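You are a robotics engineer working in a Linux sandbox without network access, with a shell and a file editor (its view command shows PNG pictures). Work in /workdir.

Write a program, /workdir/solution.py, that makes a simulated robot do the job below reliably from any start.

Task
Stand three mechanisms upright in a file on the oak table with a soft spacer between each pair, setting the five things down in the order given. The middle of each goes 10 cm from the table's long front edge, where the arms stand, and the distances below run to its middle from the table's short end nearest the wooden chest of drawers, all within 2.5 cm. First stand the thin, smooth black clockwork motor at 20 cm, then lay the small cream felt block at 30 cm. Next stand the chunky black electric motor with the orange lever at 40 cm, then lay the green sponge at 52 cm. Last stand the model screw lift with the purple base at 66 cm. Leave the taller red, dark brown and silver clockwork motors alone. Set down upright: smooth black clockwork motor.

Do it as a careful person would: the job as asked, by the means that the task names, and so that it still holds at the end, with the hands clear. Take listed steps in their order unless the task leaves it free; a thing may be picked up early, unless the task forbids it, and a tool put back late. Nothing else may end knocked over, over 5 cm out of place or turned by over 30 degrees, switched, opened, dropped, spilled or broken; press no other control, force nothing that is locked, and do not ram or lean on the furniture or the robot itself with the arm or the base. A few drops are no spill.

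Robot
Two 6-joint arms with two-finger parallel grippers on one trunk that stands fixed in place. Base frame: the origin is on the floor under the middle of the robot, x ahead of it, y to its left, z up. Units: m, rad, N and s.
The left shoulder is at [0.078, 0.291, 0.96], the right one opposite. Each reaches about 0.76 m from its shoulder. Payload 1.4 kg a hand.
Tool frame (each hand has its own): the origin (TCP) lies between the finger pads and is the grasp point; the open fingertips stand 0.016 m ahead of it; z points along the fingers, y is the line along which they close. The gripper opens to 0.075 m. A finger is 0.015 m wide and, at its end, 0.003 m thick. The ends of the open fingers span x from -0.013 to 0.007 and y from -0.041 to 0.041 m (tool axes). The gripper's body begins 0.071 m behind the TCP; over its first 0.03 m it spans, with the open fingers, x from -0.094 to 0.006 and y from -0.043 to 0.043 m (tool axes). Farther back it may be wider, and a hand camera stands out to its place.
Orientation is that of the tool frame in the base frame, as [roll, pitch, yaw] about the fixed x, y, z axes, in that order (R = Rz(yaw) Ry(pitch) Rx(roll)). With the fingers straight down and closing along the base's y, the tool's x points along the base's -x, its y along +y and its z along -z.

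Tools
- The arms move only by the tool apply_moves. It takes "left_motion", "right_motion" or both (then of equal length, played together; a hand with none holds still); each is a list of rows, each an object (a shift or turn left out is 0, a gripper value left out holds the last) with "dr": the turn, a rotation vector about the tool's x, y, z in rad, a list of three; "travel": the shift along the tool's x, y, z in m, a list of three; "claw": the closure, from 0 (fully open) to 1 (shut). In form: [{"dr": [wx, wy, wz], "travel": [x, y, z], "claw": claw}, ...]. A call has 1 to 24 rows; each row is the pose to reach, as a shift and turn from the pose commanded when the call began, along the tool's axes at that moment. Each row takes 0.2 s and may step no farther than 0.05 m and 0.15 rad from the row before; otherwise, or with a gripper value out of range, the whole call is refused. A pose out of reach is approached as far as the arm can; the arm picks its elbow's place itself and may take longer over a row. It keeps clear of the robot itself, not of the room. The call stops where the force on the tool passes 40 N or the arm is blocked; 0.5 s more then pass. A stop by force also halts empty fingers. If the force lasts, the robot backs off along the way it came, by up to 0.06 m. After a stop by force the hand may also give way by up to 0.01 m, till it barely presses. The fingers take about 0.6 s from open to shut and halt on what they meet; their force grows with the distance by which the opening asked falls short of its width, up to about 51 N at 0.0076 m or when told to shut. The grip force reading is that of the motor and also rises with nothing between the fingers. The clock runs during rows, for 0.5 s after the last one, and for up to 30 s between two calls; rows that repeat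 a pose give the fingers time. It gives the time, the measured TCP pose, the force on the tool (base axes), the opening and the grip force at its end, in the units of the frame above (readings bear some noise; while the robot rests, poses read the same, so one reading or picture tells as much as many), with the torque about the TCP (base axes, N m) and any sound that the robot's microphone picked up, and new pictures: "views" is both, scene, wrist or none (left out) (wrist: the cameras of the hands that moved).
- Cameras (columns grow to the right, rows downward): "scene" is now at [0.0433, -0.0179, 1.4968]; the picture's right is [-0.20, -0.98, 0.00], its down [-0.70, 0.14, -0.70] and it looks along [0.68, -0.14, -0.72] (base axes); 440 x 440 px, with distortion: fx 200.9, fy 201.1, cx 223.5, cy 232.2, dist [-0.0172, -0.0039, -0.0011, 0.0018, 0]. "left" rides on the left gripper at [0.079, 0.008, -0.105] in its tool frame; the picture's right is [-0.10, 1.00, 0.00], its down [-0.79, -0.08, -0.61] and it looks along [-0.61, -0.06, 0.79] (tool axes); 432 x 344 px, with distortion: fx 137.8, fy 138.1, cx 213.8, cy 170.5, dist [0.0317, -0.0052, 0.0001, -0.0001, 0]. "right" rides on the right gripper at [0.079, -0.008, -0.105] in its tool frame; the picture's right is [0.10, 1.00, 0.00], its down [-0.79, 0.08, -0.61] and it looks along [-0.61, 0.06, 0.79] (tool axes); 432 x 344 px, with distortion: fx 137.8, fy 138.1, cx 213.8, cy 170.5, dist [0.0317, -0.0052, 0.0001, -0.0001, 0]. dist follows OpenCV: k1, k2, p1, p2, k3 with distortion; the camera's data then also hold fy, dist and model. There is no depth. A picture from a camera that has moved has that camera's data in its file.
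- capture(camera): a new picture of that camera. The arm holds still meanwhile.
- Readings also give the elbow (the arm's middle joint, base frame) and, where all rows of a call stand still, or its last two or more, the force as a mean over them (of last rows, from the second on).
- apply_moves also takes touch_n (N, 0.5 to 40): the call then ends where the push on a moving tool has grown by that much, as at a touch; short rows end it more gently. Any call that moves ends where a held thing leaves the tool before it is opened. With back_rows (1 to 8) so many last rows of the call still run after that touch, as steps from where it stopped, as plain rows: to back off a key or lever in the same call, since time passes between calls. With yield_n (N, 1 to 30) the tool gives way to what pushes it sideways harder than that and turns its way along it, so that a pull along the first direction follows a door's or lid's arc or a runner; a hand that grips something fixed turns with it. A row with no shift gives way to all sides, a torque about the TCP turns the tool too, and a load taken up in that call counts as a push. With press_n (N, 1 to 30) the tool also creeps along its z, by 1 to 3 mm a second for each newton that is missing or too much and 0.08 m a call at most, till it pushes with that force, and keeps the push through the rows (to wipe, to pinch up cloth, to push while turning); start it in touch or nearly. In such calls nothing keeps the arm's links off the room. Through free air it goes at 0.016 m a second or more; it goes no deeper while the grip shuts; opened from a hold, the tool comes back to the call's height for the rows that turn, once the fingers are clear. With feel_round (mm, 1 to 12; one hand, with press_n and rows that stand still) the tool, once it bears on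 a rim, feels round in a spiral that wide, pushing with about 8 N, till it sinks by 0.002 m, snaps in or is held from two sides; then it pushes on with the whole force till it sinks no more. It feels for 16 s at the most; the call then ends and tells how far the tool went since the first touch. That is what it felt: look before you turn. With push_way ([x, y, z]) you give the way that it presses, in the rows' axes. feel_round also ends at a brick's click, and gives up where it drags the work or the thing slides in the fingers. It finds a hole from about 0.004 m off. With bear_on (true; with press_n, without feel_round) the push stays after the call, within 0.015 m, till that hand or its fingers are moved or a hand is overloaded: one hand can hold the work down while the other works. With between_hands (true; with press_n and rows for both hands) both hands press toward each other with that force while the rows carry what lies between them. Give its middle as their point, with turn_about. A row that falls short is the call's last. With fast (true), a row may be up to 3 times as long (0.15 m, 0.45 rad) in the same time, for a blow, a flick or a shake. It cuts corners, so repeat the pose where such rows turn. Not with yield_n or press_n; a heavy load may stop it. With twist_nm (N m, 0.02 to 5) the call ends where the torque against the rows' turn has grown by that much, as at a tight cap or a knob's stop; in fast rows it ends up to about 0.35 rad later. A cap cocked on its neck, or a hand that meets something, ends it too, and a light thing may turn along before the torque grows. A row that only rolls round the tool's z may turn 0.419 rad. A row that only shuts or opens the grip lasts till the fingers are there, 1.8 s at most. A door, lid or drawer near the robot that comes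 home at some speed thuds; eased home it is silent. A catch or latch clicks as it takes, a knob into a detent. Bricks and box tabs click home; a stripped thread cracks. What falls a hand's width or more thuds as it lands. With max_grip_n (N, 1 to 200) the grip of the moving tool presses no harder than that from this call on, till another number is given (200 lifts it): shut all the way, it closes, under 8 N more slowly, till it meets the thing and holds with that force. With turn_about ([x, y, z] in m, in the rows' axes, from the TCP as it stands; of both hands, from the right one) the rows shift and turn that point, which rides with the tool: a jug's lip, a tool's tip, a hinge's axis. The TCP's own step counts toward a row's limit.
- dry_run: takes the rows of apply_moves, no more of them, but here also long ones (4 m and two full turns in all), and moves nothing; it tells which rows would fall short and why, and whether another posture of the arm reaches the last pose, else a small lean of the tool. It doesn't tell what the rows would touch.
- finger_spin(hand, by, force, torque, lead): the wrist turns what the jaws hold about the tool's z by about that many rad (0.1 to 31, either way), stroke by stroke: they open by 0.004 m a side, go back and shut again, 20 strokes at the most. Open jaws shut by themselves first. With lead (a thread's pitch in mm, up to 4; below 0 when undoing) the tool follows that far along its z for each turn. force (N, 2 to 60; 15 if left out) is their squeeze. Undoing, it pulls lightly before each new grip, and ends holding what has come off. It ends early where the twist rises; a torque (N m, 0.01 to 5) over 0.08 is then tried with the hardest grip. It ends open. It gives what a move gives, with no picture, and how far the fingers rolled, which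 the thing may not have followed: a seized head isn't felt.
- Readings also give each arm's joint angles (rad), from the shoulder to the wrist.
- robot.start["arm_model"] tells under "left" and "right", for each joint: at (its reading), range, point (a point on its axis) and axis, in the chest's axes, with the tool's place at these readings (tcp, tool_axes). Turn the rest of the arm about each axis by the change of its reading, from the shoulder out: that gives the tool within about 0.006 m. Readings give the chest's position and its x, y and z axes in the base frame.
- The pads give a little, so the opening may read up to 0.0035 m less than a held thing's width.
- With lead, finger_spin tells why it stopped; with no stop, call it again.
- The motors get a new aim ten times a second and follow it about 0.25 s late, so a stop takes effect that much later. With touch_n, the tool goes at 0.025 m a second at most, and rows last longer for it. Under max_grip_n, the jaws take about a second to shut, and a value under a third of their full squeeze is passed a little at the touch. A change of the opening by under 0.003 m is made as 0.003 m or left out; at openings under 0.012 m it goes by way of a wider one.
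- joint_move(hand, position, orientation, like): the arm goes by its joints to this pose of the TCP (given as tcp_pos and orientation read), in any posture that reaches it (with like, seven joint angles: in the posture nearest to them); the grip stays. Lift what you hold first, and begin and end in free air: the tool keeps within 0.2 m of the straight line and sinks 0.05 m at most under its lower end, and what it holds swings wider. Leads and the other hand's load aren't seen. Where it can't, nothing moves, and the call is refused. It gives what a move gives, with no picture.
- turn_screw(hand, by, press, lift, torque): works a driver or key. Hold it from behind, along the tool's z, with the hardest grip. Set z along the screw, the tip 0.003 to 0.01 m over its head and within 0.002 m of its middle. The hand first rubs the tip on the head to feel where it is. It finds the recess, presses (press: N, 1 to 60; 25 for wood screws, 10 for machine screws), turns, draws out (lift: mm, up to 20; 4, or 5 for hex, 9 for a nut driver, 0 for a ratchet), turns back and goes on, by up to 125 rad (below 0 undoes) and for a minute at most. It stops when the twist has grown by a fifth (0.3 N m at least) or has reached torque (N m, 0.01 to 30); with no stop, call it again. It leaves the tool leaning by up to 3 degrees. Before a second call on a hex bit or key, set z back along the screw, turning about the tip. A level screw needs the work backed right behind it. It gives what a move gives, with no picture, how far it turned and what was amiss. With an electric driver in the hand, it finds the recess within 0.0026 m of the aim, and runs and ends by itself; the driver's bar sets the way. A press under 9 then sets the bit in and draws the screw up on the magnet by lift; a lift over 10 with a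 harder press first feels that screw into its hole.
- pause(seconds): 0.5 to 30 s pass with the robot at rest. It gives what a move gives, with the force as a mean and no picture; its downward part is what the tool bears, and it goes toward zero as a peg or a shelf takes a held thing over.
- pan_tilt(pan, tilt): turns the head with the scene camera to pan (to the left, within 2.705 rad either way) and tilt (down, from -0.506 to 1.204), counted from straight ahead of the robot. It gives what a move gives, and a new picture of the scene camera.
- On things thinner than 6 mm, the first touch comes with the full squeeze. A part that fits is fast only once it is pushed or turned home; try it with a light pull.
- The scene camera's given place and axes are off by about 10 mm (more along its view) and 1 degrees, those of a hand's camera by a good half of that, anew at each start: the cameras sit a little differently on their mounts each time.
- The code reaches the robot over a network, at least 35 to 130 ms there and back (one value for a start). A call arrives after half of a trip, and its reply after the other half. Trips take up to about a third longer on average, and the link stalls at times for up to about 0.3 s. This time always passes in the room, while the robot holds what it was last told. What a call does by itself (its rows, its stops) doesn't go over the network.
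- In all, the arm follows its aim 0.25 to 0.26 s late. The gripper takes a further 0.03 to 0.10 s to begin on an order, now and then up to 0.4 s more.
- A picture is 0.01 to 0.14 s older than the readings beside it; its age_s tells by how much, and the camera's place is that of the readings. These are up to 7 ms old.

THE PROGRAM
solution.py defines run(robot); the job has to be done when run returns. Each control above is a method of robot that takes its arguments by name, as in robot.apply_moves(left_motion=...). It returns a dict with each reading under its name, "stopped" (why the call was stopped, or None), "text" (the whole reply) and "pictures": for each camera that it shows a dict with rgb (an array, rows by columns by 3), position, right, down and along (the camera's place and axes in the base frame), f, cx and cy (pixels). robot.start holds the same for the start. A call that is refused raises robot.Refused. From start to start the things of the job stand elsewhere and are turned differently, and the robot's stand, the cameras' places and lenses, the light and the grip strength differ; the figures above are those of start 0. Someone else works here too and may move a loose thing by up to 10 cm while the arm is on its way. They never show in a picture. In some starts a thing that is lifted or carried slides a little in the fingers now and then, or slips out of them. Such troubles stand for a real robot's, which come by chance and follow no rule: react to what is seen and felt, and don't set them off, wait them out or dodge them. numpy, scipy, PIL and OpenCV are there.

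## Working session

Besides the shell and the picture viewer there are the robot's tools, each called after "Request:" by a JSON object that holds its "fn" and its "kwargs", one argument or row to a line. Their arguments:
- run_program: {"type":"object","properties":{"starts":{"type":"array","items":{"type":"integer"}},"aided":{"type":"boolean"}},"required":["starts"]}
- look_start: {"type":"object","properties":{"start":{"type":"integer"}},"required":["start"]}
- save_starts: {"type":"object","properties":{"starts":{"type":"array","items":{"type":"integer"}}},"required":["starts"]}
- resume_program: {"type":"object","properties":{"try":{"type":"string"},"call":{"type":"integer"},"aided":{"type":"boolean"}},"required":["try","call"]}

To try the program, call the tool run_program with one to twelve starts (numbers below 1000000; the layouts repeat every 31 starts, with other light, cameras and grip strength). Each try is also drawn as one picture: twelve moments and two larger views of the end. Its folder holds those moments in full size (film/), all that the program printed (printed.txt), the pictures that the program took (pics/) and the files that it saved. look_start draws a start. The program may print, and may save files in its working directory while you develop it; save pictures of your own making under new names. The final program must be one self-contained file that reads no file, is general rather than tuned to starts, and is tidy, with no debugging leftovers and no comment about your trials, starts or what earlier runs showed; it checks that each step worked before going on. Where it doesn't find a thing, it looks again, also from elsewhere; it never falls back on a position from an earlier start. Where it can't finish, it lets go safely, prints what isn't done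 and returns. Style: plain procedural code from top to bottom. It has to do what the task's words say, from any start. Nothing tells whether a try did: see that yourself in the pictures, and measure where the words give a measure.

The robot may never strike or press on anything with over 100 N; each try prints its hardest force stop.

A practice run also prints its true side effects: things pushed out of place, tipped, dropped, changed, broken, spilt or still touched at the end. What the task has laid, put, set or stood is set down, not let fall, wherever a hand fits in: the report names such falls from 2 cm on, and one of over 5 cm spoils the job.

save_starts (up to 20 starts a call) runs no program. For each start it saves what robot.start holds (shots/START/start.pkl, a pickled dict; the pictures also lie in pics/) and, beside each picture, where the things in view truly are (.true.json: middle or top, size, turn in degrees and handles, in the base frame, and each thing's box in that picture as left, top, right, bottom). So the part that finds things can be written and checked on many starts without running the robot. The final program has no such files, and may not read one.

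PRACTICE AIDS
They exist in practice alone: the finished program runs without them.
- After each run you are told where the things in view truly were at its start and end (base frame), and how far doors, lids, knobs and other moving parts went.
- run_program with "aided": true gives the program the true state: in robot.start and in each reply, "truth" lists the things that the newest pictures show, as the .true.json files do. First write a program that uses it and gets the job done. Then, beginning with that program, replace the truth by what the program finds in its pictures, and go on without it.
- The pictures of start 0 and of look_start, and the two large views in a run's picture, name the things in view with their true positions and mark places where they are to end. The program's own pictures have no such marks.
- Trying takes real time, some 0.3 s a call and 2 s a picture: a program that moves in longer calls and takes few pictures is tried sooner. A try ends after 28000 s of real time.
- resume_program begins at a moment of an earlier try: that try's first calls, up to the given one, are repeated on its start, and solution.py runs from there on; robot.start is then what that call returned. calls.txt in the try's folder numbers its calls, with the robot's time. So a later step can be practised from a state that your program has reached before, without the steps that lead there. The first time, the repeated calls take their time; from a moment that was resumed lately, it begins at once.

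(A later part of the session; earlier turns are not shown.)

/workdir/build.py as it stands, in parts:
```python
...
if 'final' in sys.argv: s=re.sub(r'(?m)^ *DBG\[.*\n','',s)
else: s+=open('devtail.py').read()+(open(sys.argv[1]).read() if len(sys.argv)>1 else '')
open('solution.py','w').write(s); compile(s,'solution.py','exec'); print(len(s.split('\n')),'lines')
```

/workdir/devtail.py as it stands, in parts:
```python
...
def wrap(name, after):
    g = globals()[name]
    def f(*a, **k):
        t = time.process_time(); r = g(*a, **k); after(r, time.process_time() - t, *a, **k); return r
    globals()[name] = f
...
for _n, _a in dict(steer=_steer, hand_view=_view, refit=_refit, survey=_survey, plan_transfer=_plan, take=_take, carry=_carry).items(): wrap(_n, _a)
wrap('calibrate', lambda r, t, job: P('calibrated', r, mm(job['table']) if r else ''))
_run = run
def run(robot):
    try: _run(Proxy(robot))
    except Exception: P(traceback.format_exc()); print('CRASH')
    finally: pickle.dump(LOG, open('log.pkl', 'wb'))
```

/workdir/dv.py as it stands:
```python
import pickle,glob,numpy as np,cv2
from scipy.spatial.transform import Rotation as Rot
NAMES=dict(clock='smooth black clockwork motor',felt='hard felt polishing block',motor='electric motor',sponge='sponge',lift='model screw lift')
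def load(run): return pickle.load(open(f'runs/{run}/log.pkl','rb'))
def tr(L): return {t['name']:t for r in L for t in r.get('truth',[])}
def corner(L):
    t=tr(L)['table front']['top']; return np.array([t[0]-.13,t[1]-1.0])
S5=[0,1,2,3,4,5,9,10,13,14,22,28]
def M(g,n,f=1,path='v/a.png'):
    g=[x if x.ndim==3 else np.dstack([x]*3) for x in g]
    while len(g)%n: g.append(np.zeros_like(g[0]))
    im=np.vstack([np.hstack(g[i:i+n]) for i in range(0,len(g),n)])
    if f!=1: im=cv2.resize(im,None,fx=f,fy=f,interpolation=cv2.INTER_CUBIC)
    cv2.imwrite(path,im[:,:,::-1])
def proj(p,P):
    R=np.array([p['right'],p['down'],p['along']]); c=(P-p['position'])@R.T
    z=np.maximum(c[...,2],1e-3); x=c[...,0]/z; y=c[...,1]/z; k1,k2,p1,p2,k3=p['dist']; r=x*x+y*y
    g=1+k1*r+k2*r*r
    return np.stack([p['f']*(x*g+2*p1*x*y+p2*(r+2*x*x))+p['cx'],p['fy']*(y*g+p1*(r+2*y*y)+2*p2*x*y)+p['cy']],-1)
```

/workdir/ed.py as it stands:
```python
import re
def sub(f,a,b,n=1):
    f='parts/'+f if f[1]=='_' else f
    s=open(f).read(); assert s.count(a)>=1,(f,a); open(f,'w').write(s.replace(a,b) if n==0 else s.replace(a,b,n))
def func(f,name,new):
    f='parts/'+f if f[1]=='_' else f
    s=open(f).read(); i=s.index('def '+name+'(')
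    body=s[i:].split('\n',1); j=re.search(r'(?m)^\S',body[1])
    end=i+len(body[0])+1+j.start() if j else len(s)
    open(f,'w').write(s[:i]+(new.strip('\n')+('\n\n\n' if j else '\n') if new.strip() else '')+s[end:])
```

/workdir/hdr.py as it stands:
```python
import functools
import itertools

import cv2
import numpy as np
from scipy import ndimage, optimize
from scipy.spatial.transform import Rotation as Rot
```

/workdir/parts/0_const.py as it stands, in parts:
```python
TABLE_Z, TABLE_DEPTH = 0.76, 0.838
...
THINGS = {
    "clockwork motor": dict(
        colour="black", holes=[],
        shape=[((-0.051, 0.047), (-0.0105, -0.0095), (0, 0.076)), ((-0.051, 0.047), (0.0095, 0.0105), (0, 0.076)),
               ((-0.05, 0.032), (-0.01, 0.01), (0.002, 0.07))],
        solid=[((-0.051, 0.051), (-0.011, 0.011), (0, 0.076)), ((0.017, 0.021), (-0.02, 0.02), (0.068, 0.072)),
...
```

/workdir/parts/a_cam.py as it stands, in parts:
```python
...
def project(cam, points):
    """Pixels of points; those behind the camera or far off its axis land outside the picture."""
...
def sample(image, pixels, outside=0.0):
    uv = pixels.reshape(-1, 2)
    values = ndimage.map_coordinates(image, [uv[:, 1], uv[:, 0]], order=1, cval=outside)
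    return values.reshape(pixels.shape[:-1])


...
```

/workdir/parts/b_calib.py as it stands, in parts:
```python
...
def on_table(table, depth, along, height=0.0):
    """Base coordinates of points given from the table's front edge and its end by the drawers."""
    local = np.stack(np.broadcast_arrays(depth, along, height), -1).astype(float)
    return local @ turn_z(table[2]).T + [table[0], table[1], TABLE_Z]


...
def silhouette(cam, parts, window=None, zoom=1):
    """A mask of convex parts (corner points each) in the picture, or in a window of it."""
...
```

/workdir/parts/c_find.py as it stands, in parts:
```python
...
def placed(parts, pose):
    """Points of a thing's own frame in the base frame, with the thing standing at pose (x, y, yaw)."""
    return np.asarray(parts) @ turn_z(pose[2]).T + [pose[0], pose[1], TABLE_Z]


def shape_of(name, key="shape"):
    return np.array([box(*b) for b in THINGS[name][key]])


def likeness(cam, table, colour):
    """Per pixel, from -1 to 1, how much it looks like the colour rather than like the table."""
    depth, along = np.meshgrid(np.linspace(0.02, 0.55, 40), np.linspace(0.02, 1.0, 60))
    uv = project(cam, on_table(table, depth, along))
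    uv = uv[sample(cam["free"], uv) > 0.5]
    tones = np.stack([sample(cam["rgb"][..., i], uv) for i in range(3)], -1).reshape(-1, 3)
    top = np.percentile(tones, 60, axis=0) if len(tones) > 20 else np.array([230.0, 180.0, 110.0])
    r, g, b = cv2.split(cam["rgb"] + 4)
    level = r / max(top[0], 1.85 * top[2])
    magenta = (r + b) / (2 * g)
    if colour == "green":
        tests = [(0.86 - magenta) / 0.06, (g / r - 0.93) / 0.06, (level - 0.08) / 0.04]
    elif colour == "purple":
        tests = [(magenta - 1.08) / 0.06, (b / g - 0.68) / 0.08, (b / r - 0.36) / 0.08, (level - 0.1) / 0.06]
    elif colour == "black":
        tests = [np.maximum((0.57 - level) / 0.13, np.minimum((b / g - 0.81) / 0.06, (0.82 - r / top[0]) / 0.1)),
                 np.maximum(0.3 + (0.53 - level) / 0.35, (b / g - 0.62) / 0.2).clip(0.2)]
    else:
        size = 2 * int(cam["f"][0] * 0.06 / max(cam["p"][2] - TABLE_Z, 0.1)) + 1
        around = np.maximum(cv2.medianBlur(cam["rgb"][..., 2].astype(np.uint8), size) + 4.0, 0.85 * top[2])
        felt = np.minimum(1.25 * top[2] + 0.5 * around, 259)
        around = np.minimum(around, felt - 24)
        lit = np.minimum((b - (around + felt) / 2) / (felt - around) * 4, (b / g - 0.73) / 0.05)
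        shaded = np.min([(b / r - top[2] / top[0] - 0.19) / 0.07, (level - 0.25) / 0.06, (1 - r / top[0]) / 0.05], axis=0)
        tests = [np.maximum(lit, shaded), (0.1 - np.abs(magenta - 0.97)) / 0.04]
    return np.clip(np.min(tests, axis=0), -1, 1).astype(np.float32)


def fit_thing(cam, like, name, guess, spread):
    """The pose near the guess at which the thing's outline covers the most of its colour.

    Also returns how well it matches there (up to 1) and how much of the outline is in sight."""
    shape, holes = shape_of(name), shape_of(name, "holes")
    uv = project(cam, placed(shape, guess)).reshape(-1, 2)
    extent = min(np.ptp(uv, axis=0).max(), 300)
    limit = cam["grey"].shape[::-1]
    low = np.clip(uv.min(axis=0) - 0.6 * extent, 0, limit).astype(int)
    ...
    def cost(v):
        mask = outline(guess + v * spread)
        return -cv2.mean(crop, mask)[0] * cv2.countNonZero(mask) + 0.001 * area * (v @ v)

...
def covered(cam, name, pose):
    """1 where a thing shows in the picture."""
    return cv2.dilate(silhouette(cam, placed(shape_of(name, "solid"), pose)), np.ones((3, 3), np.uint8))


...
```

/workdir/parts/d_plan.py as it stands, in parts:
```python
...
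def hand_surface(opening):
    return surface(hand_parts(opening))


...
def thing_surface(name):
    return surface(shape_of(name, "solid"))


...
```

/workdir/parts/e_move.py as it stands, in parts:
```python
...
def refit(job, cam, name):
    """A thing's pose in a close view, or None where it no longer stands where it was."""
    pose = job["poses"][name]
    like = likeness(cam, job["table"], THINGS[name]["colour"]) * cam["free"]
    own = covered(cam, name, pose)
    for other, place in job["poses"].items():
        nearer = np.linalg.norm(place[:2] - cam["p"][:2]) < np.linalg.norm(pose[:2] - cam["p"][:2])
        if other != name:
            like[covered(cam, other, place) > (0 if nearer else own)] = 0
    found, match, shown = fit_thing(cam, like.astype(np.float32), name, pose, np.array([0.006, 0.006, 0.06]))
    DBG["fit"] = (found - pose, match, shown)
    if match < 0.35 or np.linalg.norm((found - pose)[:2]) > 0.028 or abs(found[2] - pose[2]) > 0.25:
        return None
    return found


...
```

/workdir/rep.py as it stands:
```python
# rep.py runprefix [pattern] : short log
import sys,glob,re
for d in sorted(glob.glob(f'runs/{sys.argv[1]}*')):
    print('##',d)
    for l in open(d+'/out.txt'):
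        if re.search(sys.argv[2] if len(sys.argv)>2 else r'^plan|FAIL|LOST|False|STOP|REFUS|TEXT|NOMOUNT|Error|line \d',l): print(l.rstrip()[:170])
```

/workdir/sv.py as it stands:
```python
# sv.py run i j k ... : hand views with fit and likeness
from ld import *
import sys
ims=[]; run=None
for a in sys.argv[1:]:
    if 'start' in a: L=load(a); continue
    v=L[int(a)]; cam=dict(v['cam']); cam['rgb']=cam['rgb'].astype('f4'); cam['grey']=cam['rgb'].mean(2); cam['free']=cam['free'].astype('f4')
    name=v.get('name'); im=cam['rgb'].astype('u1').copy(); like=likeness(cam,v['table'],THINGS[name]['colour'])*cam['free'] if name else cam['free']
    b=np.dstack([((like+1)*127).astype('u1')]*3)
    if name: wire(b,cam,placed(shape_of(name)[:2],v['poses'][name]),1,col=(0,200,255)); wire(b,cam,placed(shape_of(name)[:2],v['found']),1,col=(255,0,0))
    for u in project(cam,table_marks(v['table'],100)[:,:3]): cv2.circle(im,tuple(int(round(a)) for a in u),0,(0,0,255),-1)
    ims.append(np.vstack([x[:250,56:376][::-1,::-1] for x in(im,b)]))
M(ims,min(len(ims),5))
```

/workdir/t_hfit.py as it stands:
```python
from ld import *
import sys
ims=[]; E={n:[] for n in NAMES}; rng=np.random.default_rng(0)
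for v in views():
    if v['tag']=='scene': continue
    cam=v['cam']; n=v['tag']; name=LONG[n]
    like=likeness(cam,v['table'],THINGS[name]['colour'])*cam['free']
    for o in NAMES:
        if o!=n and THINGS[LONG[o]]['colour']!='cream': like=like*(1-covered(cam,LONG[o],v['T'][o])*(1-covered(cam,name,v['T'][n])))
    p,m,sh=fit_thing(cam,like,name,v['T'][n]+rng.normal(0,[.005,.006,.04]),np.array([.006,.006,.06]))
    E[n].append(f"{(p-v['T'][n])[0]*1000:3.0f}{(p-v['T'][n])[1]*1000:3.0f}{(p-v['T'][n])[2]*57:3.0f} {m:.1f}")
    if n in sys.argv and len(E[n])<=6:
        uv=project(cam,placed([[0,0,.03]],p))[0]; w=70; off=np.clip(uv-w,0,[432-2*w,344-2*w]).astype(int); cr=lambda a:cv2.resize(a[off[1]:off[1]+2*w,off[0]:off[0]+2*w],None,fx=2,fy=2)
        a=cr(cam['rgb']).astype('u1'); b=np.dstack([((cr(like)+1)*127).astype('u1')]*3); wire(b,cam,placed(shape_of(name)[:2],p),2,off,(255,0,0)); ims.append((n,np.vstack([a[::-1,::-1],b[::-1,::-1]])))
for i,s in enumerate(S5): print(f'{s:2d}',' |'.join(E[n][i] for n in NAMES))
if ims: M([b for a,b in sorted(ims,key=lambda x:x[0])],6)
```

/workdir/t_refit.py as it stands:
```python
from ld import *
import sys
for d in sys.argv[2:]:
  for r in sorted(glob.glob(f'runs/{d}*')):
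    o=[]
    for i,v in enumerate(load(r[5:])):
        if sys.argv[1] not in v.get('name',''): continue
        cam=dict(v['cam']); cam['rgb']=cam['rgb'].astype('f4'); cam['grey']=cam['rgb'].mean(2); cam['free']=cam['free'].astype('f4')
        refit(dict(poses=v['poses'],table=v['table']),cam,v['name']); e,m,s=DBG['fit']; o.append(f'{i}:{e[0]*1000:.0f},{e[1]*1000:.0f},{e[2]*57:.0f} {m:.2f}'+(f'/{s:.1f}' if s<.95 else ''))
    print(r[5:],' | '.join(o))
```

```bash
cd /workdir; cp solution.py sol_013.py; python rep.py 013 'FAIL|LOST|False|STOP|REFUS|TEXT|NOMOUNT|Error|line \d' ; grep -c ^plan runs/013*/out.txt; for d in runs/013*; do grep ^survey $d/out.txt | tail -1; done; grep -h ^plan runs/013*/out.txt | awk '{ if ($0 ~ / [0-9][0-9]+s cost|cost [0-9][0-9]/) print }'
```

```text
## runs/013_start0
## runs/013_start1
  REFUSED joint_move it found no way there; nothing moved
   s171 [418 340 815] miss[19 1 43] trim[1 -1 3][0.7 -0.5 -0.7] rot[0.2 -9.6 -0.4] F[-5  0 10] w17.6 FAIL
## runs/013_start2
## runs/013_start3
## runs/013_start5
  refit electric motor d[-43 4][-5.6] match 0.40 shown 1.00 LOST
 take c84 electric motor False held None pad[-19 0 58]
  refit electric motor d[-44 4][-7.0] match 0.40 shown 1.00 LOST
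 take c97 electric motor False held None pad[-19 0 58]
  refit electric motor d[-43 3][-7.5] match 0.40 shown 1.00 LOST
 take c111 electric motor False held None pad[-19 0 58]
  refit electric motor d[-43 3][-6.9] match 0.41 shown 1.00 LOST
 take c124 electric motor False held None pad[-19 0 58]
  refit electric motor d[-44 3][-7.1] match 0.39 shown 1.00 LOST
 take c137 electric motor False held None pad[-19 0 58]
  refit electric motor d[-42 2][-6.5] match 0.40 shown 1.00 LOST
 take c150 electric motor False held None pad[-19 0 58]
## runs/013_start6
  TEXT 133 right hand out of reach, approached as far as the arm can: row 14 (row 14: the arm is stretched; short by 0.005 m and 0.0 rad)
   s133 [547 120 828] miss[6 -17 18] trim[3 3 11][0.8 -1.2 -0.0] rot[1.7 -1.9 0.4] F[-4 -6  0] w40.9 FAIL
 carry c133 False w 0.0409
  TEXT 134 right hand out of reach, approached as far as the arm can: row 4 (row 4: the arm is stretched; short by 0.008 m and 0.0 rad)
   s134 [547 120 798] miss[-1 -18 30] trim[3 3 11][0.8 -1.2 -0.0] rot[0.3 -0.3 0.4] F[0 0 0] w40.9 FAIL
  TEXT 135 right hand out of reach, approached as far as the arm can: row 5 (row 5: the arm is stretched; short by 0.009 m and 0.0 rad)
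   s135 [547 120 768] miss[-1 -13 49] trim[3 3 11][0.8 -1.2 -0.0] rot[0.6 -0.8 0.1] F[0 0 2] w40.9 FAIL
  TEXT 136 right hand out of reach, approached as far as the arm can: row 7 (row 7: the arm is stretched; short by 0.009 m and 0.0 rad)
   s136 [547 120 744] miss[1 -8 45] trim[3 3 11][0.8 -1.2 -0.0] rot[1.0 -1.2 0.1] F[-4 -5  2] w40.9 FAIL
  TEXT 137 right hand out of reach, approached as far as the arm can: row 2 (row 2: the arm is stretched; short by 0.003 m and 0.0 rad)
   s137 [547 120 789] miss[1 -7 -1] trim[0 0 -9][0.0 0.0 0.0] rot[0.9 -1.4 -0.1] F[-3 -6  4] w40.9 FAIL
  TEXT 138 right hand out of reach, approached as far as the arm can: row 1 (row 1: the arm is stretched; short by 0.005 m and 0.017 rad)
   s138 [548 113 788] miss[0 0 -1] trim[0 0 -4][0.0 0.0 0.0] rot[1.0 -1.6 -0.1] F[4 4 2] w40.9 FAIL
  TEXT 140 right hand out of reach, approached as far as the arm can: row 3 (row 3: the arm is stretched; short by 0.009 m and 0.0 rad)
   s140 [546 112 848] miss[-3 -3 -62] trim[0 0 0][0.0 0.0 0.0] rot[-0.1 -0.4 -0.2] F[-4 -4  1] w75.0 FAIL
  TEXT 141 right hand out of reach, approached as far as the arm can: row 2 (row 2: the arm is stretched; short by 0.009 m and 0.0 rad)
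   s141 [546 112 888] miss[-6 -5 -95] trim[0 0 0][0.0 0.0 0.0] rot[-0.7 0.3 -0.1] F[ 2  1 -2] w75.0 FAIL
runs/013_start0/out.txt:5
runs/013_start1/out.txt:5
runs/013_start2/out.txt:5
runs/013_start3/out.txt:5
runs/013_start5/out.txt:8
runs/013_start6/out.txt:6
survey c180 t307 screw[101 662]1/0.72 scale[390 114]-0/0.88 spong[104 515]0/0.92 clock[101 201]-0/0.65 elect[100 404]-4/0.60 felt [103 300]90/0.41 
survey c183 t304 screw[115 661]1/0.78 scale[390 114]0/0.89 spong[97 524]4/0.94 clock[102 200]0/0.54 elect[99 404]-0/0.63 felt [104 299]-1/0.54 
survey c184 t310 screw[102 660]0/0.81 scale[390 113]-0/0.87 spong[110 513]-0/0.95 clock[100 204]1/0.60 elect[98 405]-8/0.35 felt [101 299]3/0.61 
survey c177 t280 screw[102 661]-2/0.67 scale[388 114]-0/0.89 spong[100 524]0/0.97 clock[102 200]0/0.68 elect[101 404]-4/0.61 felt [106 301]-90/0.65 
survey c157 t248 screw[351 626]0/0.60 scale[388 114]0/0.91 spong[280 328]0/0.91 clock[104 198]-0/0.59 elect[228 472]1/0.77 felt [104 300]-90/0.66 
survey c208 t325 screw[103 661]-0/0.75 scale[393 114]-1/0.86 spong[105 521]-0/0.90 clock[101 200]-1/0.62 elect[96 401]-1/0.46 felt [116 300]-86/0.53 
plan sponge 22s cost 15 right pad[0 0 26] turn/tilt[0.0 50.0] open75 h85 stops [('[100 520]', 0)]
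plan felt block 1s cost 10 right pad[12 0 21] turn/tilt[0.0 30.0] open55 h12 stops [('[100 300]', 0)]
plan sponge 17s cost 15 right pad[0 0 26] turn/tilt[0.0 50.0] open75 h85 stops [('[100 520]', 0)]
plan sponge 22s cost 15 right pad[0 0 26] turn/tilt[0.0 40.0] open75 h85 stops [('[100 520]', 0)]
plan sponge 15s cost 15 right pad[0 0 26] turn/tilt[0.0 40.0] open75 h85 stops [('[99 520]', 0)]
plan felt block 2s cost 18 right pad[0 0 21] turn/tilt[90.0 40.0] open75 h55 stops [('[100 300]', -90)]
plan felt block 1s cost 12 right pad[0 0 21] turn/tilt[90.0 45.0] open75 h55 stops [('[100 300]', -90)]
plan sponge 13s cost 10 right pad[0 0 26] turn/tilt[0.0 40.0] open75 h42 stops [('[266 520]', -1), ('[99 520]', 0)]
```

```bash
cd /workdir && grep -n -B6 -A3 'LOST' runs/013_start5/out.txt | head -24; sed -n '/^plan screw/,$p' runs/013_start1/out.txt; python sv.py 013_start5 $(grep -B1 LOST runs/013_start5/out.txt | grep -o 'view[0-9]*' | head -1 | cut -c5-)
```

```text
48-   s74 [381 -50 1010] miss[1 0 -2] trim[2 3 6][0.8 -0.4 0.0] rot[0.0 0.1 0.1] F[ 0 -1 -2] w74.4 
49-survey c77 t121 screw[350 626]0/0.59 scale[388 114]0/0.91 spong[280 328]2/0.91 clock[104 198]-0/0.59 elect[228 472]1/0.77 felt [104 300]-90/0.67 
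50-plan electric motor 0s cost 2 left pad[-19 0 58] turn/tilt[0.0 25.0] open65 h12 stops [('[100 400]', 0)]
51-   s80 [490 122 922] miss[-0 -2 -7] trim[0 0 0][0.0 0.0 0.0] rot[0.2 1.0 -0.2] F[ 6 -4  1] w65.0 
52-   s83 [490 122 882] miss[-1 -1 -0] trim[1 3 -5][0.4 0.3 0.4] rot[-0.2 0.0 -0.0] F[-3  1  1] w65.0 
53-  view6 c84 left err[0 -0 3][-0.6 -1.4 0.4] n123 
54:  refit electric motor d[-43 4][-5.6] match 0.40 shown 1.00 LOST
55- take c84 electric motor False held None pad[-19 0 58]
56-   s86 [488 121 946] miss[-1 0 -2] trim[2 0 8][-0.2 -1.0 0.2] rot[-0.1 0.2 -0.1] F[ 0  1 -2] w65.0 
57-   s87 [488 121 986] miss[0 -1 7] trim[2 0 8][-0.2 -1.0 0.2] rot[-0.6 -0.7 -0.1] F[-4  2 -2] w65.0 
58-   s88 [488 121 1010] miss[2 -0 12] trim[2 0 8][-0.2 -1.0 0.2] rot[-0.9 -1.4 0.1] F[-5  3 -2] w65.0 
59-survey c91 t142 screw[350 626]0/0.60 scale[388 114]0/0.91 spong[279 328]0/0.91 clock[104 198]-0/0.59 elect[228 472]1/0.77 felt [104 299]-90/0.67 
60-plan electric motor 0s cost 2 left pad[-19 0 58] turn/tilt[0.0 25.0] open65 h12 stops [('[100 400]', 0)]
61-   s94 [489 122 922] miss[0 -2 -3] trim[0 0 0][0.0 0.0 0.0] rot[-0.0 0.7 -0.5] F[ 4 -3  1] w65.0 
62-   s96 [489 122 882] miss[-1 0 0] trim[0 1 -4][0.4 0.2 0.4] rot[0.1 0.2 -0.2] F[-5  2  0] w65.0 
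63-  view7 c97 left err[-0 -1 4][-0.6 -1.2 0.5] n124 
64:  refit electric motor d[-44 4][-7.0] match 0.40 shown 1.00 LOST
65- take c97 electric motor False held None pad[-19 0 58]
66-   s99 [488 122 947] miss[0 0 -1] trim[0 0 7][-0.3 -0.8 0.1] rot[-0.0 0.1 -0.1] F[ 1 -2 -1] w65.0 
67-   s100 [488 122 987] miss[-1 1 1] trim[0 0 7][-0.3 -0.8 0.1] rot[-0.1 -0.1 -0.1] F[-1  1 -3] w65.0 
68-   s101 [488 122 1010] miss[-0 -0 12] trim[0 0 7][-0.3 -0.8 0.1] rot[-0.7 -1.5 -0.1] F[-5  3 -3] w65.0 
69-survey c104 t163 screw[350 626]0/0.59 scale[388 114]0/0.91 spong[279 328]0/0.91 clock[104 198]-0/0.59 elect[228 472]1/0.77 felt [104 300]-90/0.66 
70-plan electric motor 0s cost 2 left pad[-19 0 58] turn/tilt[0.0 25.0] open65 h12 stops [('[100 400]', 0)]
71-   s107 [489 122 922] miss[1 -3 -1] trim[0 0 0][0.0 0.0 0.0] rot[-0.2 0.3 -0.3] F[ 2 -1  1] w65.0 
plan screw lift 0s cost 6 left pad[38 30 70] turn/tilt[0.0 68.0] open33 h12 stops [('[100 660]', 0)]
   s151 [592 421 882] miss[2 1 8] trim[0 0 0][0.0 0.0 0.0] rot[0.5 -0.7 -0.2] F[1 0 2] w32.8 
  view10 c152 left err[-1 3 -0][4.0 0.5 -2.8] n110 
  refit screw lift d[-4 2][0.5] match 0.92 shown 1.00 
   s154 [590 421 842] miss[1 -0 1] trim[-2 1 -5][-0.1 0.4 0.1] rot[0.0 -0.2 0.0] F[0 0 2] w32.8 
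  view11 c155 left err[1 1 -1][4.0 0.3 -2.9] n109 
  refit screw lift d[2 0][-0.1] match 0.83 shown 1.00 
   s156 [590 421 842] miss[-0 -1 -2] trim[-2 1 -5][-0.1 0.4 0.1] rot[-0.1 -0.0 0.1] F[ 0 -1 -1] w32.8 
   s159 [617 422 836] miss[-1 -1 -1] trim[3 -2 -2][-0.2 -0.2 -0.1] rot[-0.2 -0.1 0.1] F[-5  0  2] w32.8 
   s160 [650 422 830] miss[0 -0 1] trim[3 -2 -2][-0.2 -0.2 -0.1] rot[-0.0 -0.2 -0.2] F[-4 -1  2] w32.8 
 take c161 screw lift True held 0.0176 pad[38 30 70]
   s166 [650 422 842] miss[-5 -1 -9] trim[11 2 32][0.8 -4.5 0.2] rot[-0.4 1.9 0.2] F[ 3  1 -4] w17.6 
   s167 [418 340 842] miss[7 3 20] trim[11 2 32][0.8 -4.5 0.2] rot[0.1 -2.1 0.9] F[4 0 0] w17.6 
   s170 [418 340 838] miss[10 2 21] trim[1 -1 3][0.7 -0.5 -0.7] rot[0.0 -4.6 0.0] F[-2  1  7] w17.6 
 carry c170 True w 0.0176
   s171 [418 340 815] miss[19 1 43] trim[1 -1 3][0.7 -0.5 -0.7] rot[0.2 -9.6 -0.4] F[-5  0 10] w17.6 FAIL
   s172 [418 340 859] miss[8 1 2] trim[0 0 -9][0.0 0.0 0.0] rot[-0.4 -2.9 0.3] F[1 2 0] w17.6 
   s173 [418 340 861] miss[8 0 -0] trim[0 0 -13][0.0 0.0 0.0] rot[-0.4 -2.9 0.4] F[-1  1  4] w17.6 
   s174 [418 340 861] miss[10 0 -1] trim[0 0 -17][0.0 0.0 0.0] rot[-0.4 -3.5 0.2] F[-2  1  6] w17.6 
   s175 [428 340 861] miss[3 -0 1] trim[0 0 -4][0.0 0.0 0.0] rot[-0.4 -1.6 0.4] F[ 1  1 -1] w17.6 
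   s178 [369 340 870] miss[-1 -0 -1] trim[1 1 3][0.2 -0.1 -0.1] rot[0.1 0.5 -0.3] F[ 1 -2 -2] w32.5 
   s179 [369 340 910] miss[-2 -0 -1] trim[1 1 3][0.2 -0.1 -0.1] rot[0.1 0.6 -0.3] F[ 1 -1 -3] w32.5 
   s180 [369 340 1010] miss[-0 1 2] trim[1 1 3][0.2 -0.1 -0.1] rot[0.1 -0.1 -0.1] F[-3  0 -6] w32.5 
survey c183 t304 screw[115 661]1/0.78 scale[390 114]0/0.89 spong[97 524]4/0.94 clock[102 200]0/0.54 elect[99 404]-0/0.63 felt [104 299]-1/0.54 
```

View /workdir/v/a.png

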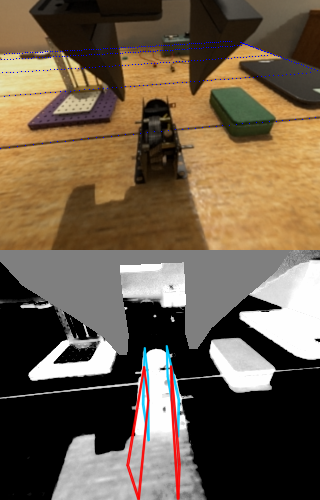

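```bash
cd /workdir && cat >> ld.py <<'E'
def logviews(*prefixes):
    for d in prefixes:
        for r in sorted(glob.glob(f'runs/{d}*')):
            for i,v in enumerate(load(r[5:])):
                c=v['cam']; c['rgb']=c['rgb'].astype('f4'); c['grey']=c['rgb'].mean(2); c['free']=c['free'].astype('f4'); v['id']=f"{r[5:].replace('_start','.')}:{i}"; yield v
def woodtop(cam,table):
    depth, along = np.meshgrid(np.linspace(0.02, 0.55, 40), np.linspace(0.02, 1.0, 60))
    uv = project(cam, on_table(table, depth, along)); uv = uv[sample(cam["free"], uv) > 0.5]
    return np.percentile(np.stack([sample(cam["rgb"][..., i], uv) for i in range(3)], -1).reshape(-1, 3), 60, axis=0)
E
cat > t_b.py <<'E'
from ld import *
import matplotlib; matplotlib.use('Agg'); import matplotlib.pyplot as plt
A=[];B=[];ims=[];seen=set()
for v in logviews('012','013'):
    if 'motor' not in v.get('name',''): continue
    cam=v['cam']; name=v['name']; pose=v['found'] if np.abs(v['found']-v['poses'][name])[:2].max()<.02 else v['poses'][name]
    top=woodtop(cam,v['table']); m=silhouette(cam,placed(shape_of(name),pose)); k=lambda n:np.ones((n,n),'u1')
    rgb=cv2.GaussianBlur(cam['rgb'],(0,0),1)+4; r,g,b=cv2.split(rgb)
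    F=np.dstack([r/max(top[0],1.85*top[2]),(b/r)/(top[2]/top[0])])
    fr=cam['free']*1
    for o,p in v['poses'].items():
        if o!=name: fr*=1-cv2.dilate(covered(cam,o,p),k(9))
    A.append(F[(cv2.erode(m,k(5))>0)&(fr>0)]); B.append(F[(cv2.dilate(m,k(61))>0)&(cv2.dilate(covered(cam,name,pose),k(9))==0)&(fr>0)])
    if (v['id'].split(':')[0][4:],name) not in seen:
        seen.add((v['id'].split(':')[0][4:],name)); c=np.clip(project(cam,placed([[0,0,.03]],pose))[0],70,[362,274]).astype(int); ims.append(cam['rgb'][c[1]-70:c[1]+70,c[0]-55:c[0]+55].astype('u1')[::-1,::-1])
fig,ax=plt.subplots(1,2,figsize=(14,5))
for a,X in zip(ax,(A,B)): X=np.vstack(X); a.hist2d(X[:,0],X[:,1],bins=(70,70),range=((0,1.2),(.3,2.6)),norm=matplotlib.colors.LogNorm()); a.grid()
plt.tight_layout(); plt.savefig('v/b.png',dpi=100); M(ims,7,1.8)
E
python t_b.py
```

```text
Traceback (most recent call last):
  File "/workdir/t_b.py", line 2, in <module>
    import matplotlib; matplotlib.use('Agg'); import matplotlib.pyplot as plt
    ^^^^^^^^^^^^^^^^^
ModuleNotFoundError: No module named 'matplotlib'
```

View /workdir/v/a.png

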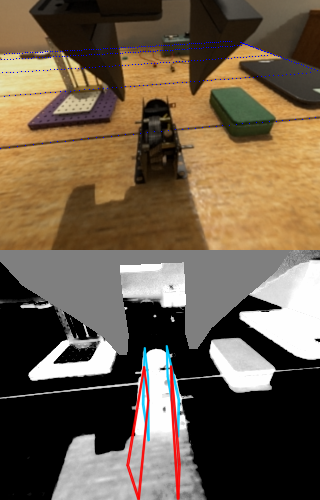

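```bash
cd /workdir && python - <<'E'
s=open('t_b.py').read().split('\n')
s=[l for l in s if 'matplotlib' not in l and 'plt.' not in l]
s.append('''
H=[np.log1p(np.histogram2d(*np.vstack(X).T[::-1],bins=(69,96),range=((.3,2.6),(0,1.2)))[0]) for X in(A,B)]
h=np.dstack([H[0]/H[0].max(),H[1]/H[1].max(),H[1]/H[1].max()])[::-1]; h=cv2.resize((h*255).astype('u1'),None,fx=8,fy=6,interpolation=0)
for x in np.arange(0,1.2,.1): cv2.line(h,(int(x*640),0),(int(x*640),414),(90,90,0)); cv2.putText(h,f'{x:.1f}',(int(x*640),410),0,.4,(255,255,0))
for y in np.arange(.4,2.6,.2): cv2.line(h,(0,int((2.6-y)*180)),(768,int((2.6-y)*180)),(90,90,0)); cv2.putText(h,f'{y:.1f}',(0,int((2.6-y)*180)),0,.4,(255,255,0))
M(ims,7,1.6); a=cv2.imread('v/a.png'); o=np.zeros((414,a.shape[1],3),'u1'); o[:,:768]=h[:,:,::-1]; cv2.imwrite('v/a.png',np.vstack([a,o]))
''')
open('t_b.py','w').write('\n'.join(s))
E
python t_b.py
```

```text
(no output)
```

View /workdir/v/a.png

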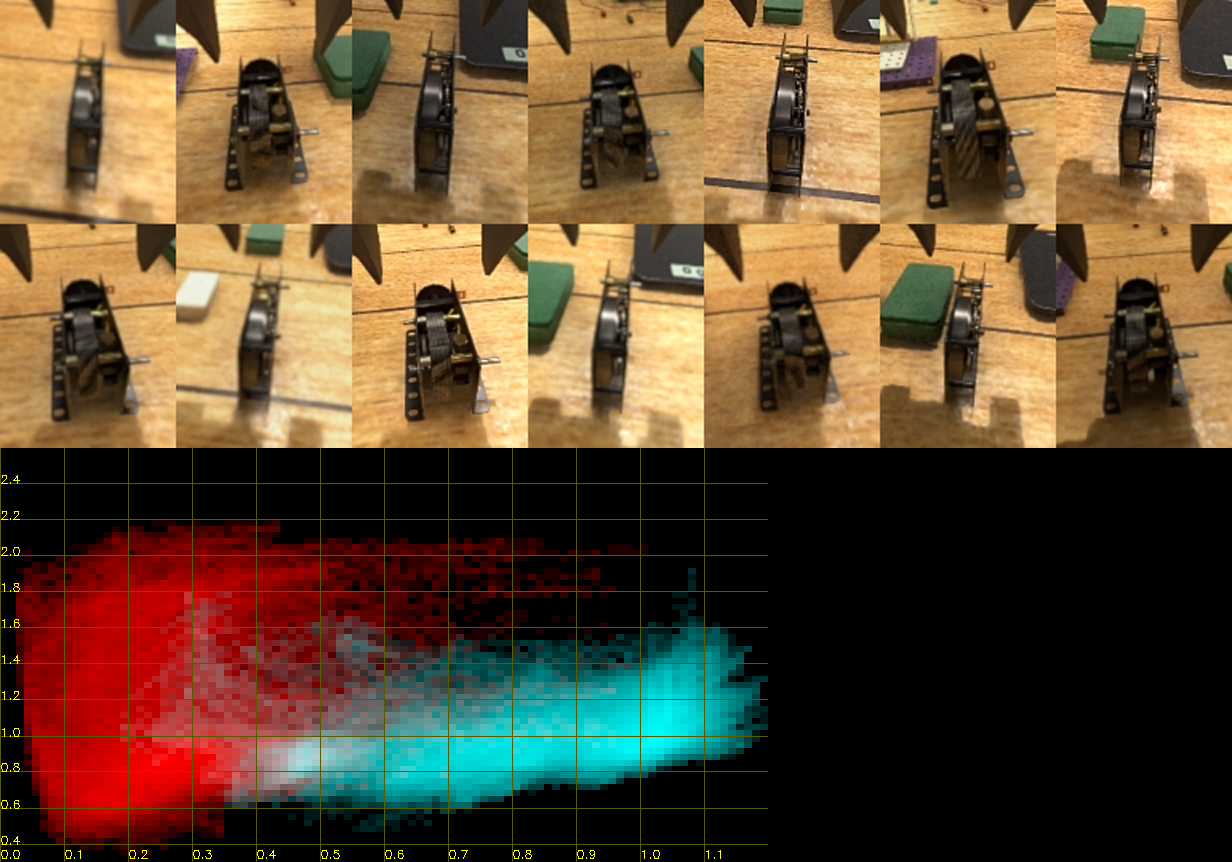

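```bash
cd /workdir && python t_refit.py motor 012 013 > /tmp/a.txt; python - <<'E'
from ed import *
sub('c_find.py','''        tests = [np.maximum((0.57 - level) / 0.13, np.minimum((b / g - 0.81) / 0.06, (0.82 - r / top[0]) / 0.1)),
                 np.maximum(0.3 + (0.53 - level) / 0.35, (b / g - 0.62) / 0.2).clip(0.2)]
''','''        limit = np.clip(0.5 + 0.6 * (b / r * top[0] / top[2] - 1), 0.33, 0.57)      # shadows are dark, but orange
        tests = [np.maximum((limit - level) / 0.13, np.minimum((b / g - 0.81) / 0.06, (0.82 - r / top[0]) / 0.1))]
''')
sub('c_find.py','def fit_thing(cam, like, name, guess, spread):','def fit_thing(cam, like, name, guess, spread, trust=0.001):')
sub('c_find.py','0.001 * area * (v @ v)','trust * area * (v @ v)')
sub('e_move.py','np.array([0.006, 0.006, 0.06]))','np.array([0.006, 0.006, 0.06]), 0.008)')
E
cat /tmp/a.txt | cut -c1-220; echo; python t_refit.py motor 012 013 | cut -c1-220;  python t_scene.py | cut -c1-110; python t_hfit.py | cut -c1-50
```

```text
012_start4 2:1,0,0 0.70 | 3:-6,1,-0 0.72 | 4:3,0,0 0.74 | 9:1,6,0 0.79 | 10:-0,-1,1 0.80 | 11:13,3,-1 0.69
012_start6 2:-5,0,1 0.78 | 3:-0,1,1 0.81 | 4:2,-0,0 0.76 | 11:4,3,1 0.79 | 12:-1,0,-0 0.83 | 13:-2,6,-0 0.73
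013_start0 2:1,-1,1 0.75 | 3:-2,-1,1 0.77 | 6:-1,-1,1 0.78 | 7:-0,1,1 0.79
013_start1 2:-6,0,2 0.71 | 3:-1,0,-1 0.80 | 6:1,-2,0 0.80 | 7:-1,-0,-1 0.83
013_start2 2:-0,4,1 0.68 | 3:1,2,-1 0.76 | 6:4,-4,0 0.79 | 7:-2,-1,0 0.78
013_start3 2:-1,-2,-0 0.70 | 3:-3,-1,1 0.76 | 6:-0,-0,1 0.81 | 7:-1,-1,0 0.79
013_start5 2:-0,1,2 0.65 | 3:-8,0,1 0.70 | 6:-43,4,-6 0.40 | 7:-44,4,-7 0.40 | 8:-43,3,-7 0.40 | 9:-43,3,-7 0.41 | 10:-44,3,-7 0.39 | 11:-42,2,-6 0.40
013_start6 2:-6,0,0 0.78 | 3:-4,1,0 0.79 | 6:3,3,0 0.79 | 7:1,0,-0 0.83

012_start4 2:1,0,0 0.70 | 3:0,1,-0 0.80 | 4:3,0,0 0.73 | 9:4,6,-0 0.75 | 10:4,-1,-1 0.78 | 11:13,3,-1 0.54
012_start6 2:-2,1,1 0.76 | 3:2,-0,-0 0.79 | 4:2,-0,-0 0.73 | 11:4,3,0 0.78 | 12:0,0,0 0.81 | 13:-1,6,-0 0.68
013_start0 2:3,-2,0 0.70 | 3:2,-2,-0 0.73 | 6:1,-1,0 0.72 | 7:2,0,-0 0.70
013_start1 2:-3,0,2 0.69 | 3:1,1,-1 0.79 | 6:3,-1,-0 0.79 | 7:2,-0,-1 0.82
013_start2 2:-0,4,1 0.58 | 3:3,3,-1 0.70 | 6:6,-3,-0 0.60 | 7:3,-1,-0 0.67
013_start3 2:0,-2,-0 0.69 | 3:2,-2,-1 0.73 | 6:5,-1,0 0.77 | 7:5,-1,0 0.77
013_start5 2:-0,1,1 0.65 | 3:-2,0,-0 0.76 | 6:1,2,-1 0.82 | 7:-1,1,-1 0.81 | 8:0,1,-1 0.82 | 9:1,1,-1 0.83 | 10:0,0,-1 0.82 | 11:1,-1,-1 0.83
013_start6 2:-3,-1,-1 0.76 | 3:-1,1,0 0.78 | 6:4,3,0 0.78 | 7:2,0,0 0.81
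 0 1.7s | ---- 0.18 |   1  -0   1 0.64 |   8   2   2 0.46 |   2  -1  -1 0.82 |   2   1   0 0.70 [0.39 0.11 0. 
 1 1.8s | ---- 0.20 |  -0   0  -1 0.73 |   8   1   2 0.46 |   2   0   0 0.88 |   3   2  -0 0.64 [ 0.39  0.11 -
 2 1.8s | ---- 0.15 |   4  -2  -3 0.81 | ---- 0.21 |   2   1  -0 0.81 |   1   2  -0 0.75 [ 0.39  0.11 -0.  ] 0
 3 1.8s |  13 -12 -10 0.30 |   2  -2   3 0.77 |   6   3   5 0.50 |   1  -0   1 0.93 |   3   1   0 0.54 [ 0.39 
 4 1.8s |   4  -6  -8 0.37 |  -0  -1   2 0.81 |   9   1   5 0.45 |   3  -0  -0 0.85 |   5   1  -0 0.61 [ 0.39 
 5 1.8s | ---- 0.24 |   1  -0   1 0.72 |  -0   1   2 0.64 |   0   2   0 0.91 |   4   1   0 0.63 [ 0.39  0.11 -
 9 1.8s |   6  -6  -7 0.44 |   1   1   2 0.68 |   7   3   6 0.47 |   1   0   1 0.92 |   1   2  -0 0.61 [0.39 0
10 1.7s |   9  -9 -10 0.29 |   1   0  -1 0.64 |  -1   1   4 0.67 |   3   0  -0 0.77 |   5   2  -1 0.63 [ 0.39 
13 1.9s |  12 -15 -13 0.29 |   0  -0  -2 0.60 |   3   1   0 0.49 |   2  -1   2 0.90 |   3   1  -1 0.61 [0.39 0
14 1.9s |   0  -4  -5 0.53 |  -0   0   2 0.79 |   6   2   1 0.71 |  -1   2   0 0.95 |   5   2  -1 0.70 [0.39 0
22 1.9s |  11  -8  -8 0.42 |   0   1   2 0.76 |   3   2  -0 0.45 |  -2  -0   2 0.90 |   3   2  -0 0.54 [ 0.39 
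28 1.8s | ---- 0.24 |   3   2   1 0.65 | ---- 0.21 |   5   1   1 0.81 |   5   3  -1 0.54 [ 0.39  0.11 -0.01] 0
clock [ 8.9248 -7.9167 -8.4009] [4.2904 3.5265 2.4537]
felt [0.6262 0.0391 1.039 ] [1.245  1.0456 1.7795]
motor [6.0476 1.3907 2.12  ] [3.4376 0.9045 1.9413]
sponge [1.762  0.0474 0.3726] [1.8609 0.825  0.9434]
lift [ 3.1208  1.8008 -0.2292] [1.3014 0.6644 0.5258]
 0   4  1 -0 0.7 |  1 -4 -0 0.8 |  7  3  2 0.7 | -
 1   2 -2  1 0.7 |  1  0  1 0.9 |  6  1  1 0.8 | -
 2   5  8  1 0.6 |  1 -4  0 0.8 |  7 -3  0 0.5 | -
 3   5 -5 -4 0.6 |  1 -3  1 0.8 |  7  0  1 0.7 | -
 4   2 -0 -1 0.7 | -0-10  1 0.9 |  7 -2  0 0.7 | -
 5  -2  3  1 0.7 |  1  2 -0 0.8 | -3  4  1 0.7 | -
 9   4  3 -0 0.8 | -0  3 -2 0.8 |  7  5 -0 0.7 | -
10  -0 -2 -0 0.6 |  1 -3  0 0.9 | -3 -1  0 0.8 | -
13   5  0  1 0.4 |  0 -7  0 0.9 |  6 -6 -0 0.8 | -
14   4  0  1 0.7 |  0  6 -0 0.8 |  5  3 -0 0.8 | -
22   4 -2 -1 0.7 |  2 -3  1 0.8 |  4 -5 -1 0.7 | -
28   6 -2  0 0.4 |  2 -4  1 0.8 |  1 -2  0 0.8 | -
```

```bash
cd /workdir && python - <<'E'
from ed import *
sub('c_find.py','''        limit = np.clip(0.5 + 0.6 * (b / r * top[0] / top[2] - 1), 0.33, 0.57)      # shadows are dark, but orange
        tests = [np.maximum((limit - level) / 0.13, np.minimum((b / g - 0.81) / 0.06, (0.82 - r / top[0]) / 0.1))]
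''','''        limit = 0.57
        if cam["p"][2] < TABLE_Z + 0.4:       # a hand's camera sees the hand's shadow, which is dark but orange
            limit = np.clip(0.54 + 0.6 * (b / r * top[0] / top[2] - 1), 0.36, limit)
        tests = [np.maximum((limit - level) / 0.13, np.minimum((b / g - 0.81) / 0.06, (0.82 - r / top[0]) / 0.1)),
                 np.maximum(0.3 + (0.53 - level) / 0.35, (b / g - 0.62) / 0.2).clip(0.2)]
''')
sub('devtail.py',"wrap('calibrate'","""SCN = []
def _find(r, t, cam, table, expected):
    c = dict(cam, rgb=cam['rgb'].astype('u1'), free=cam['free'].astype('u1')); del c['grey']
    SCN.append(dict(cam=c, table=table, expected={k: v.copy() for k, v in expected.items()}, poses={k: v.copy() for k, v in r.items()}))
wrap('find_things', _find)
wrap('calibrate'""")
sub('devtail.py',"finally: pickle.dump(LOG, open('log.pkl', 'wb'))","finally: pickle.dump(LOG, open('log.pkl', 'wb')); pickle.dump(SCN, open('scenes.pkl', 'wb'))")
E
python t_refit.py motor 013 | cut -c1-160; python - <<'E'
from dv import *
ims=[]
for s in (0,1,2,3,6):
    f=sorted(glob.glob(f'runs/013_start{s}/pics/*scene.png'))[-1]; im=cv2.imread(f)[:,:,::-1]; ims.append(im[130:270,130:330])
M(ims,3,2.6)
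E
```

```text
013_start0 2:2,-1,1 0.71 | 3:1,-1,0 0.75 | 6:1,-1,0 0.78 | 7:2,1,-0 0.76
013_start1 2:-4,0,2 0.70 | 3:-1,0,-1 0.80 | 6:3,-1,-0 0.80 | 7:2,-0,-1 0.83
013_start2 2:-0,4,1 0.61 | 3:1,2,-1 0.72 | 6:5,-3,-0 0.65 | 7:3,-0,0 0.73
013_start3 2:1,-2,-1 0.69 | 3:2,-2,-1 0.76 | 6:4,-1,1 0.78 | 7:5,-1,0 0.80
013_start5 2:-0,1,1 0.65 | 3:-2,0,-0 0.76 | 6:-5,1,-1 0.77 | 7:-6,1,-1 0.78 | 8:-6,1,-1 0.78 | 9:-5,1,-1 0.79 | 10:-5,0,-2 0.78 | 11:-3,-1,-2 0.79
013_start6 2:-3,0,-0 0.77 | 3:-2,1,0 0.79 | 6:3,3,0 0.77 | 7:1,-0,-0 0.81
```

View /workdir/v/a.png

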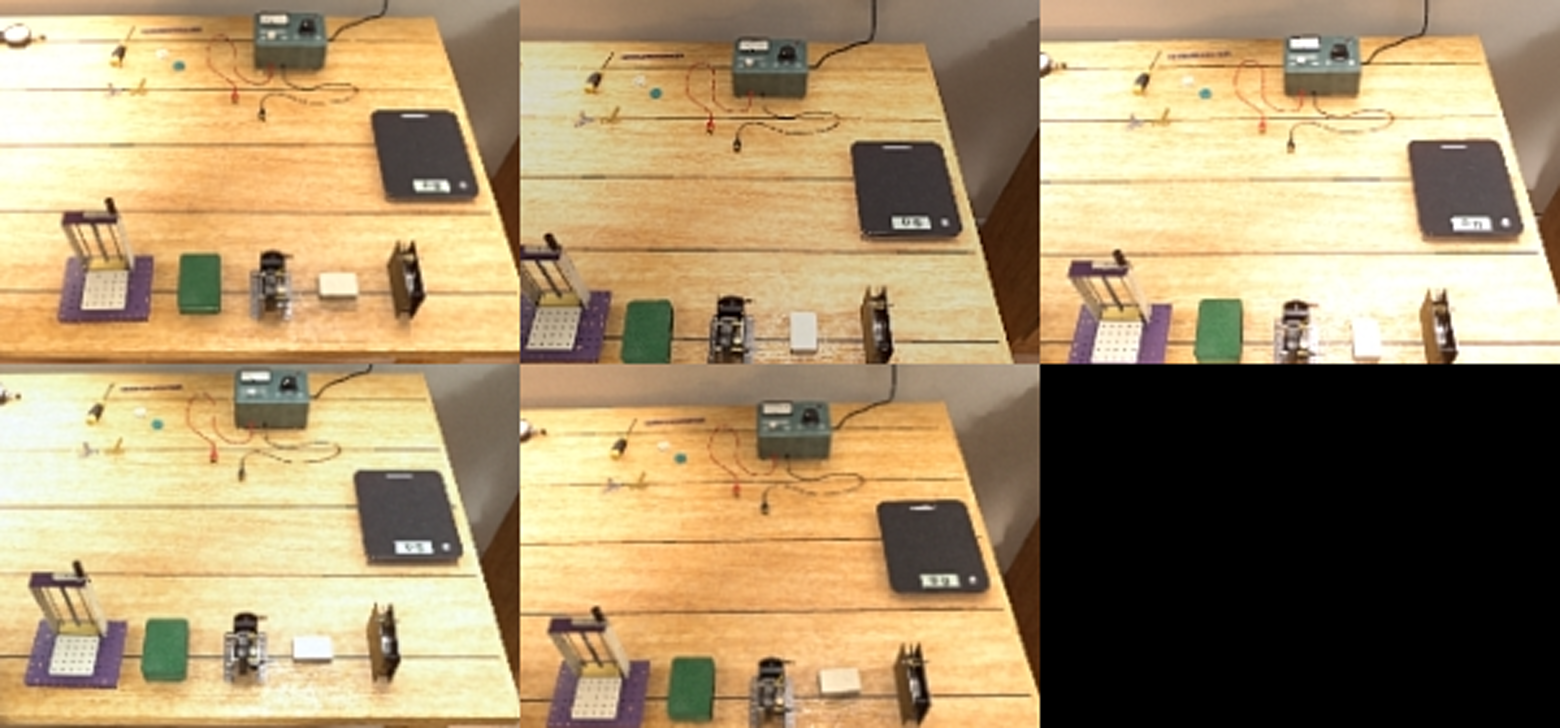

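```bash
cd /workdir && cat t_plan.py; python - <<'E'
from ld import *
print(len(hand_surface(.06)),[len(thing_surface(n)) for n in THINGS])
E
python -m cProfile -s tottime t_plan.py 0 2>&1 | head -24 | cut -c1-170
```

```text
from ld import *
import json,time,sys
def layout(s):
    T={}
    for f in glob.glob(f'shots/{s}/**/*.true.json',recursive=True):
        d=json.load(open(f)); d=d if isinstance(d,list) else d.get('things',d)
        for t in d: T[t['name']]=t
    t=T['table front']['top']; table=np.array([t[0]-.13,t[1]-1,0])
    P={LONG[n]:tpose(T[NAMES[n]],n) for n in NAMES}; P['scale']=table+[.39,.115,0]
    return table,P
d=pickle.load(open('shots/0/start.pkl','rb'))
def show(table,P):
    job=dict(arms=d['arm_model'],chest=np.array(d['chest position']),error={h:np.zeros(6) for h in HANDS},table=table,poses=P); o=''; t0=time.time()
    for name,a in FILE:
        g=on_table(table,.1,a); p=plan_transfer(job,name,g); oth={k:v for k,v in P.items() if k!=name}
        if p is None: o+=' | NONE'; P[name]=np.r_[g[:2],0]; continue
        st=stance_at(p['grip'],P[name]); room=hand_room(way_in(name,st),p['grip']['opening'],oth); P[name]=p['stops'][-1]
        o+=f" |{p['cost']:3.0f} {p['hand'][0]} t{np.degrees(st[4]):2.0f} r{room*1000:2.0f} h{p['height']*100:.0f}{'c'*(len(p['stops'])-1)}"
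        if name=='felt block': o+=f" y{np.degrees(st[3]):.0f}"
        if name in('sponge',): o+=f" x{p['grip']['pad'][0]*1000:.0f} y{np.degrees(P[name][2]):.0f}"
        if name in('screw lift',): o+=f" y{np.degrees(P[name][2]):.0f}"
        if np.hypot(*(P[name][:2]-g[:2]))>.001: o+='*'
    return f'{time.time()-t0:3.0f}s'+o
if __name__=='__main__':
  for s in (map(int,sys.argv[1:]) if sys.argv[1:] else range(31)): print(f'{s:2d}',show(*layout(s)),flush=True)
2346 [510, 160, 970, 278, 2370, 1318]
 0  25s |  1 r t25 r30 h1 |  4 r t35 r30 h1 y-10 |  3 l t35 r30 h1 | 15 r t50 r21 h8 x0 y0 |  5 l t68 r16 h1 y0
         11366372 function calls (11348943 primitive calls) in 25.263 seconds

   Ordered by: internal time

   ncalls  tottime  percall  cumtime  percall filename:lineno(function)
    48506    8.162    0.000   17.967    0.000 d_plan.py:68(clearance)
   835355    6.629    0.000    6.629    0.000 {method 'reduce' of 'numpy.ufunc' objects}
   286201    1.582    0.000    2.300    0.000 b_calib.py:3(turn_z)
     1458    1.426    0.001    3.830    0.003 d_plan.py:21(strain)
    23497    1.066    0.000   15.414    0.001 d_plan.py:81(hand_room)
   141208    0.804    0.000    0.804    0.000 {Rodrigues}
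   447891    0.712    0.000    0.712    0.000 {built-in method numpy.array}
    45292    0.375    0.000    0.529    0.000 _index_tricks_impl.py:344(__getitem__)
    27380    0.279    0.000    0.440    0.000 d_plan.py:3(tool_axes)
   627382    0.252    0.000    0.791    0.000 __init__.py:164(match)
    47031    0.224    0.000    0.621    0.000 c_find.py:3(placed)
   628355    0.222    0.000    0.374    0.000 __init__.py:330(_compile)
   627890    0.204    0.000    0.204    0.000 {method 'match' of 're.Pattern' objects}
    16897    0.194    0.000    0.669    0.000 numeric.py:1556(cross)
  1133215    0.189    0.000    0.194    0.000 {built-in method builtins.isinstance}
    44021    0.181    0.000    0.679    0.000 _linalg.py:2623(norm)
   101382    0.167    0.000    0.263    0.000 numeric.py:1420(normalize_axis_tuple)
    22584    0.138    0.000   19.082    0.001 d_plan.py:158(load_room)
```

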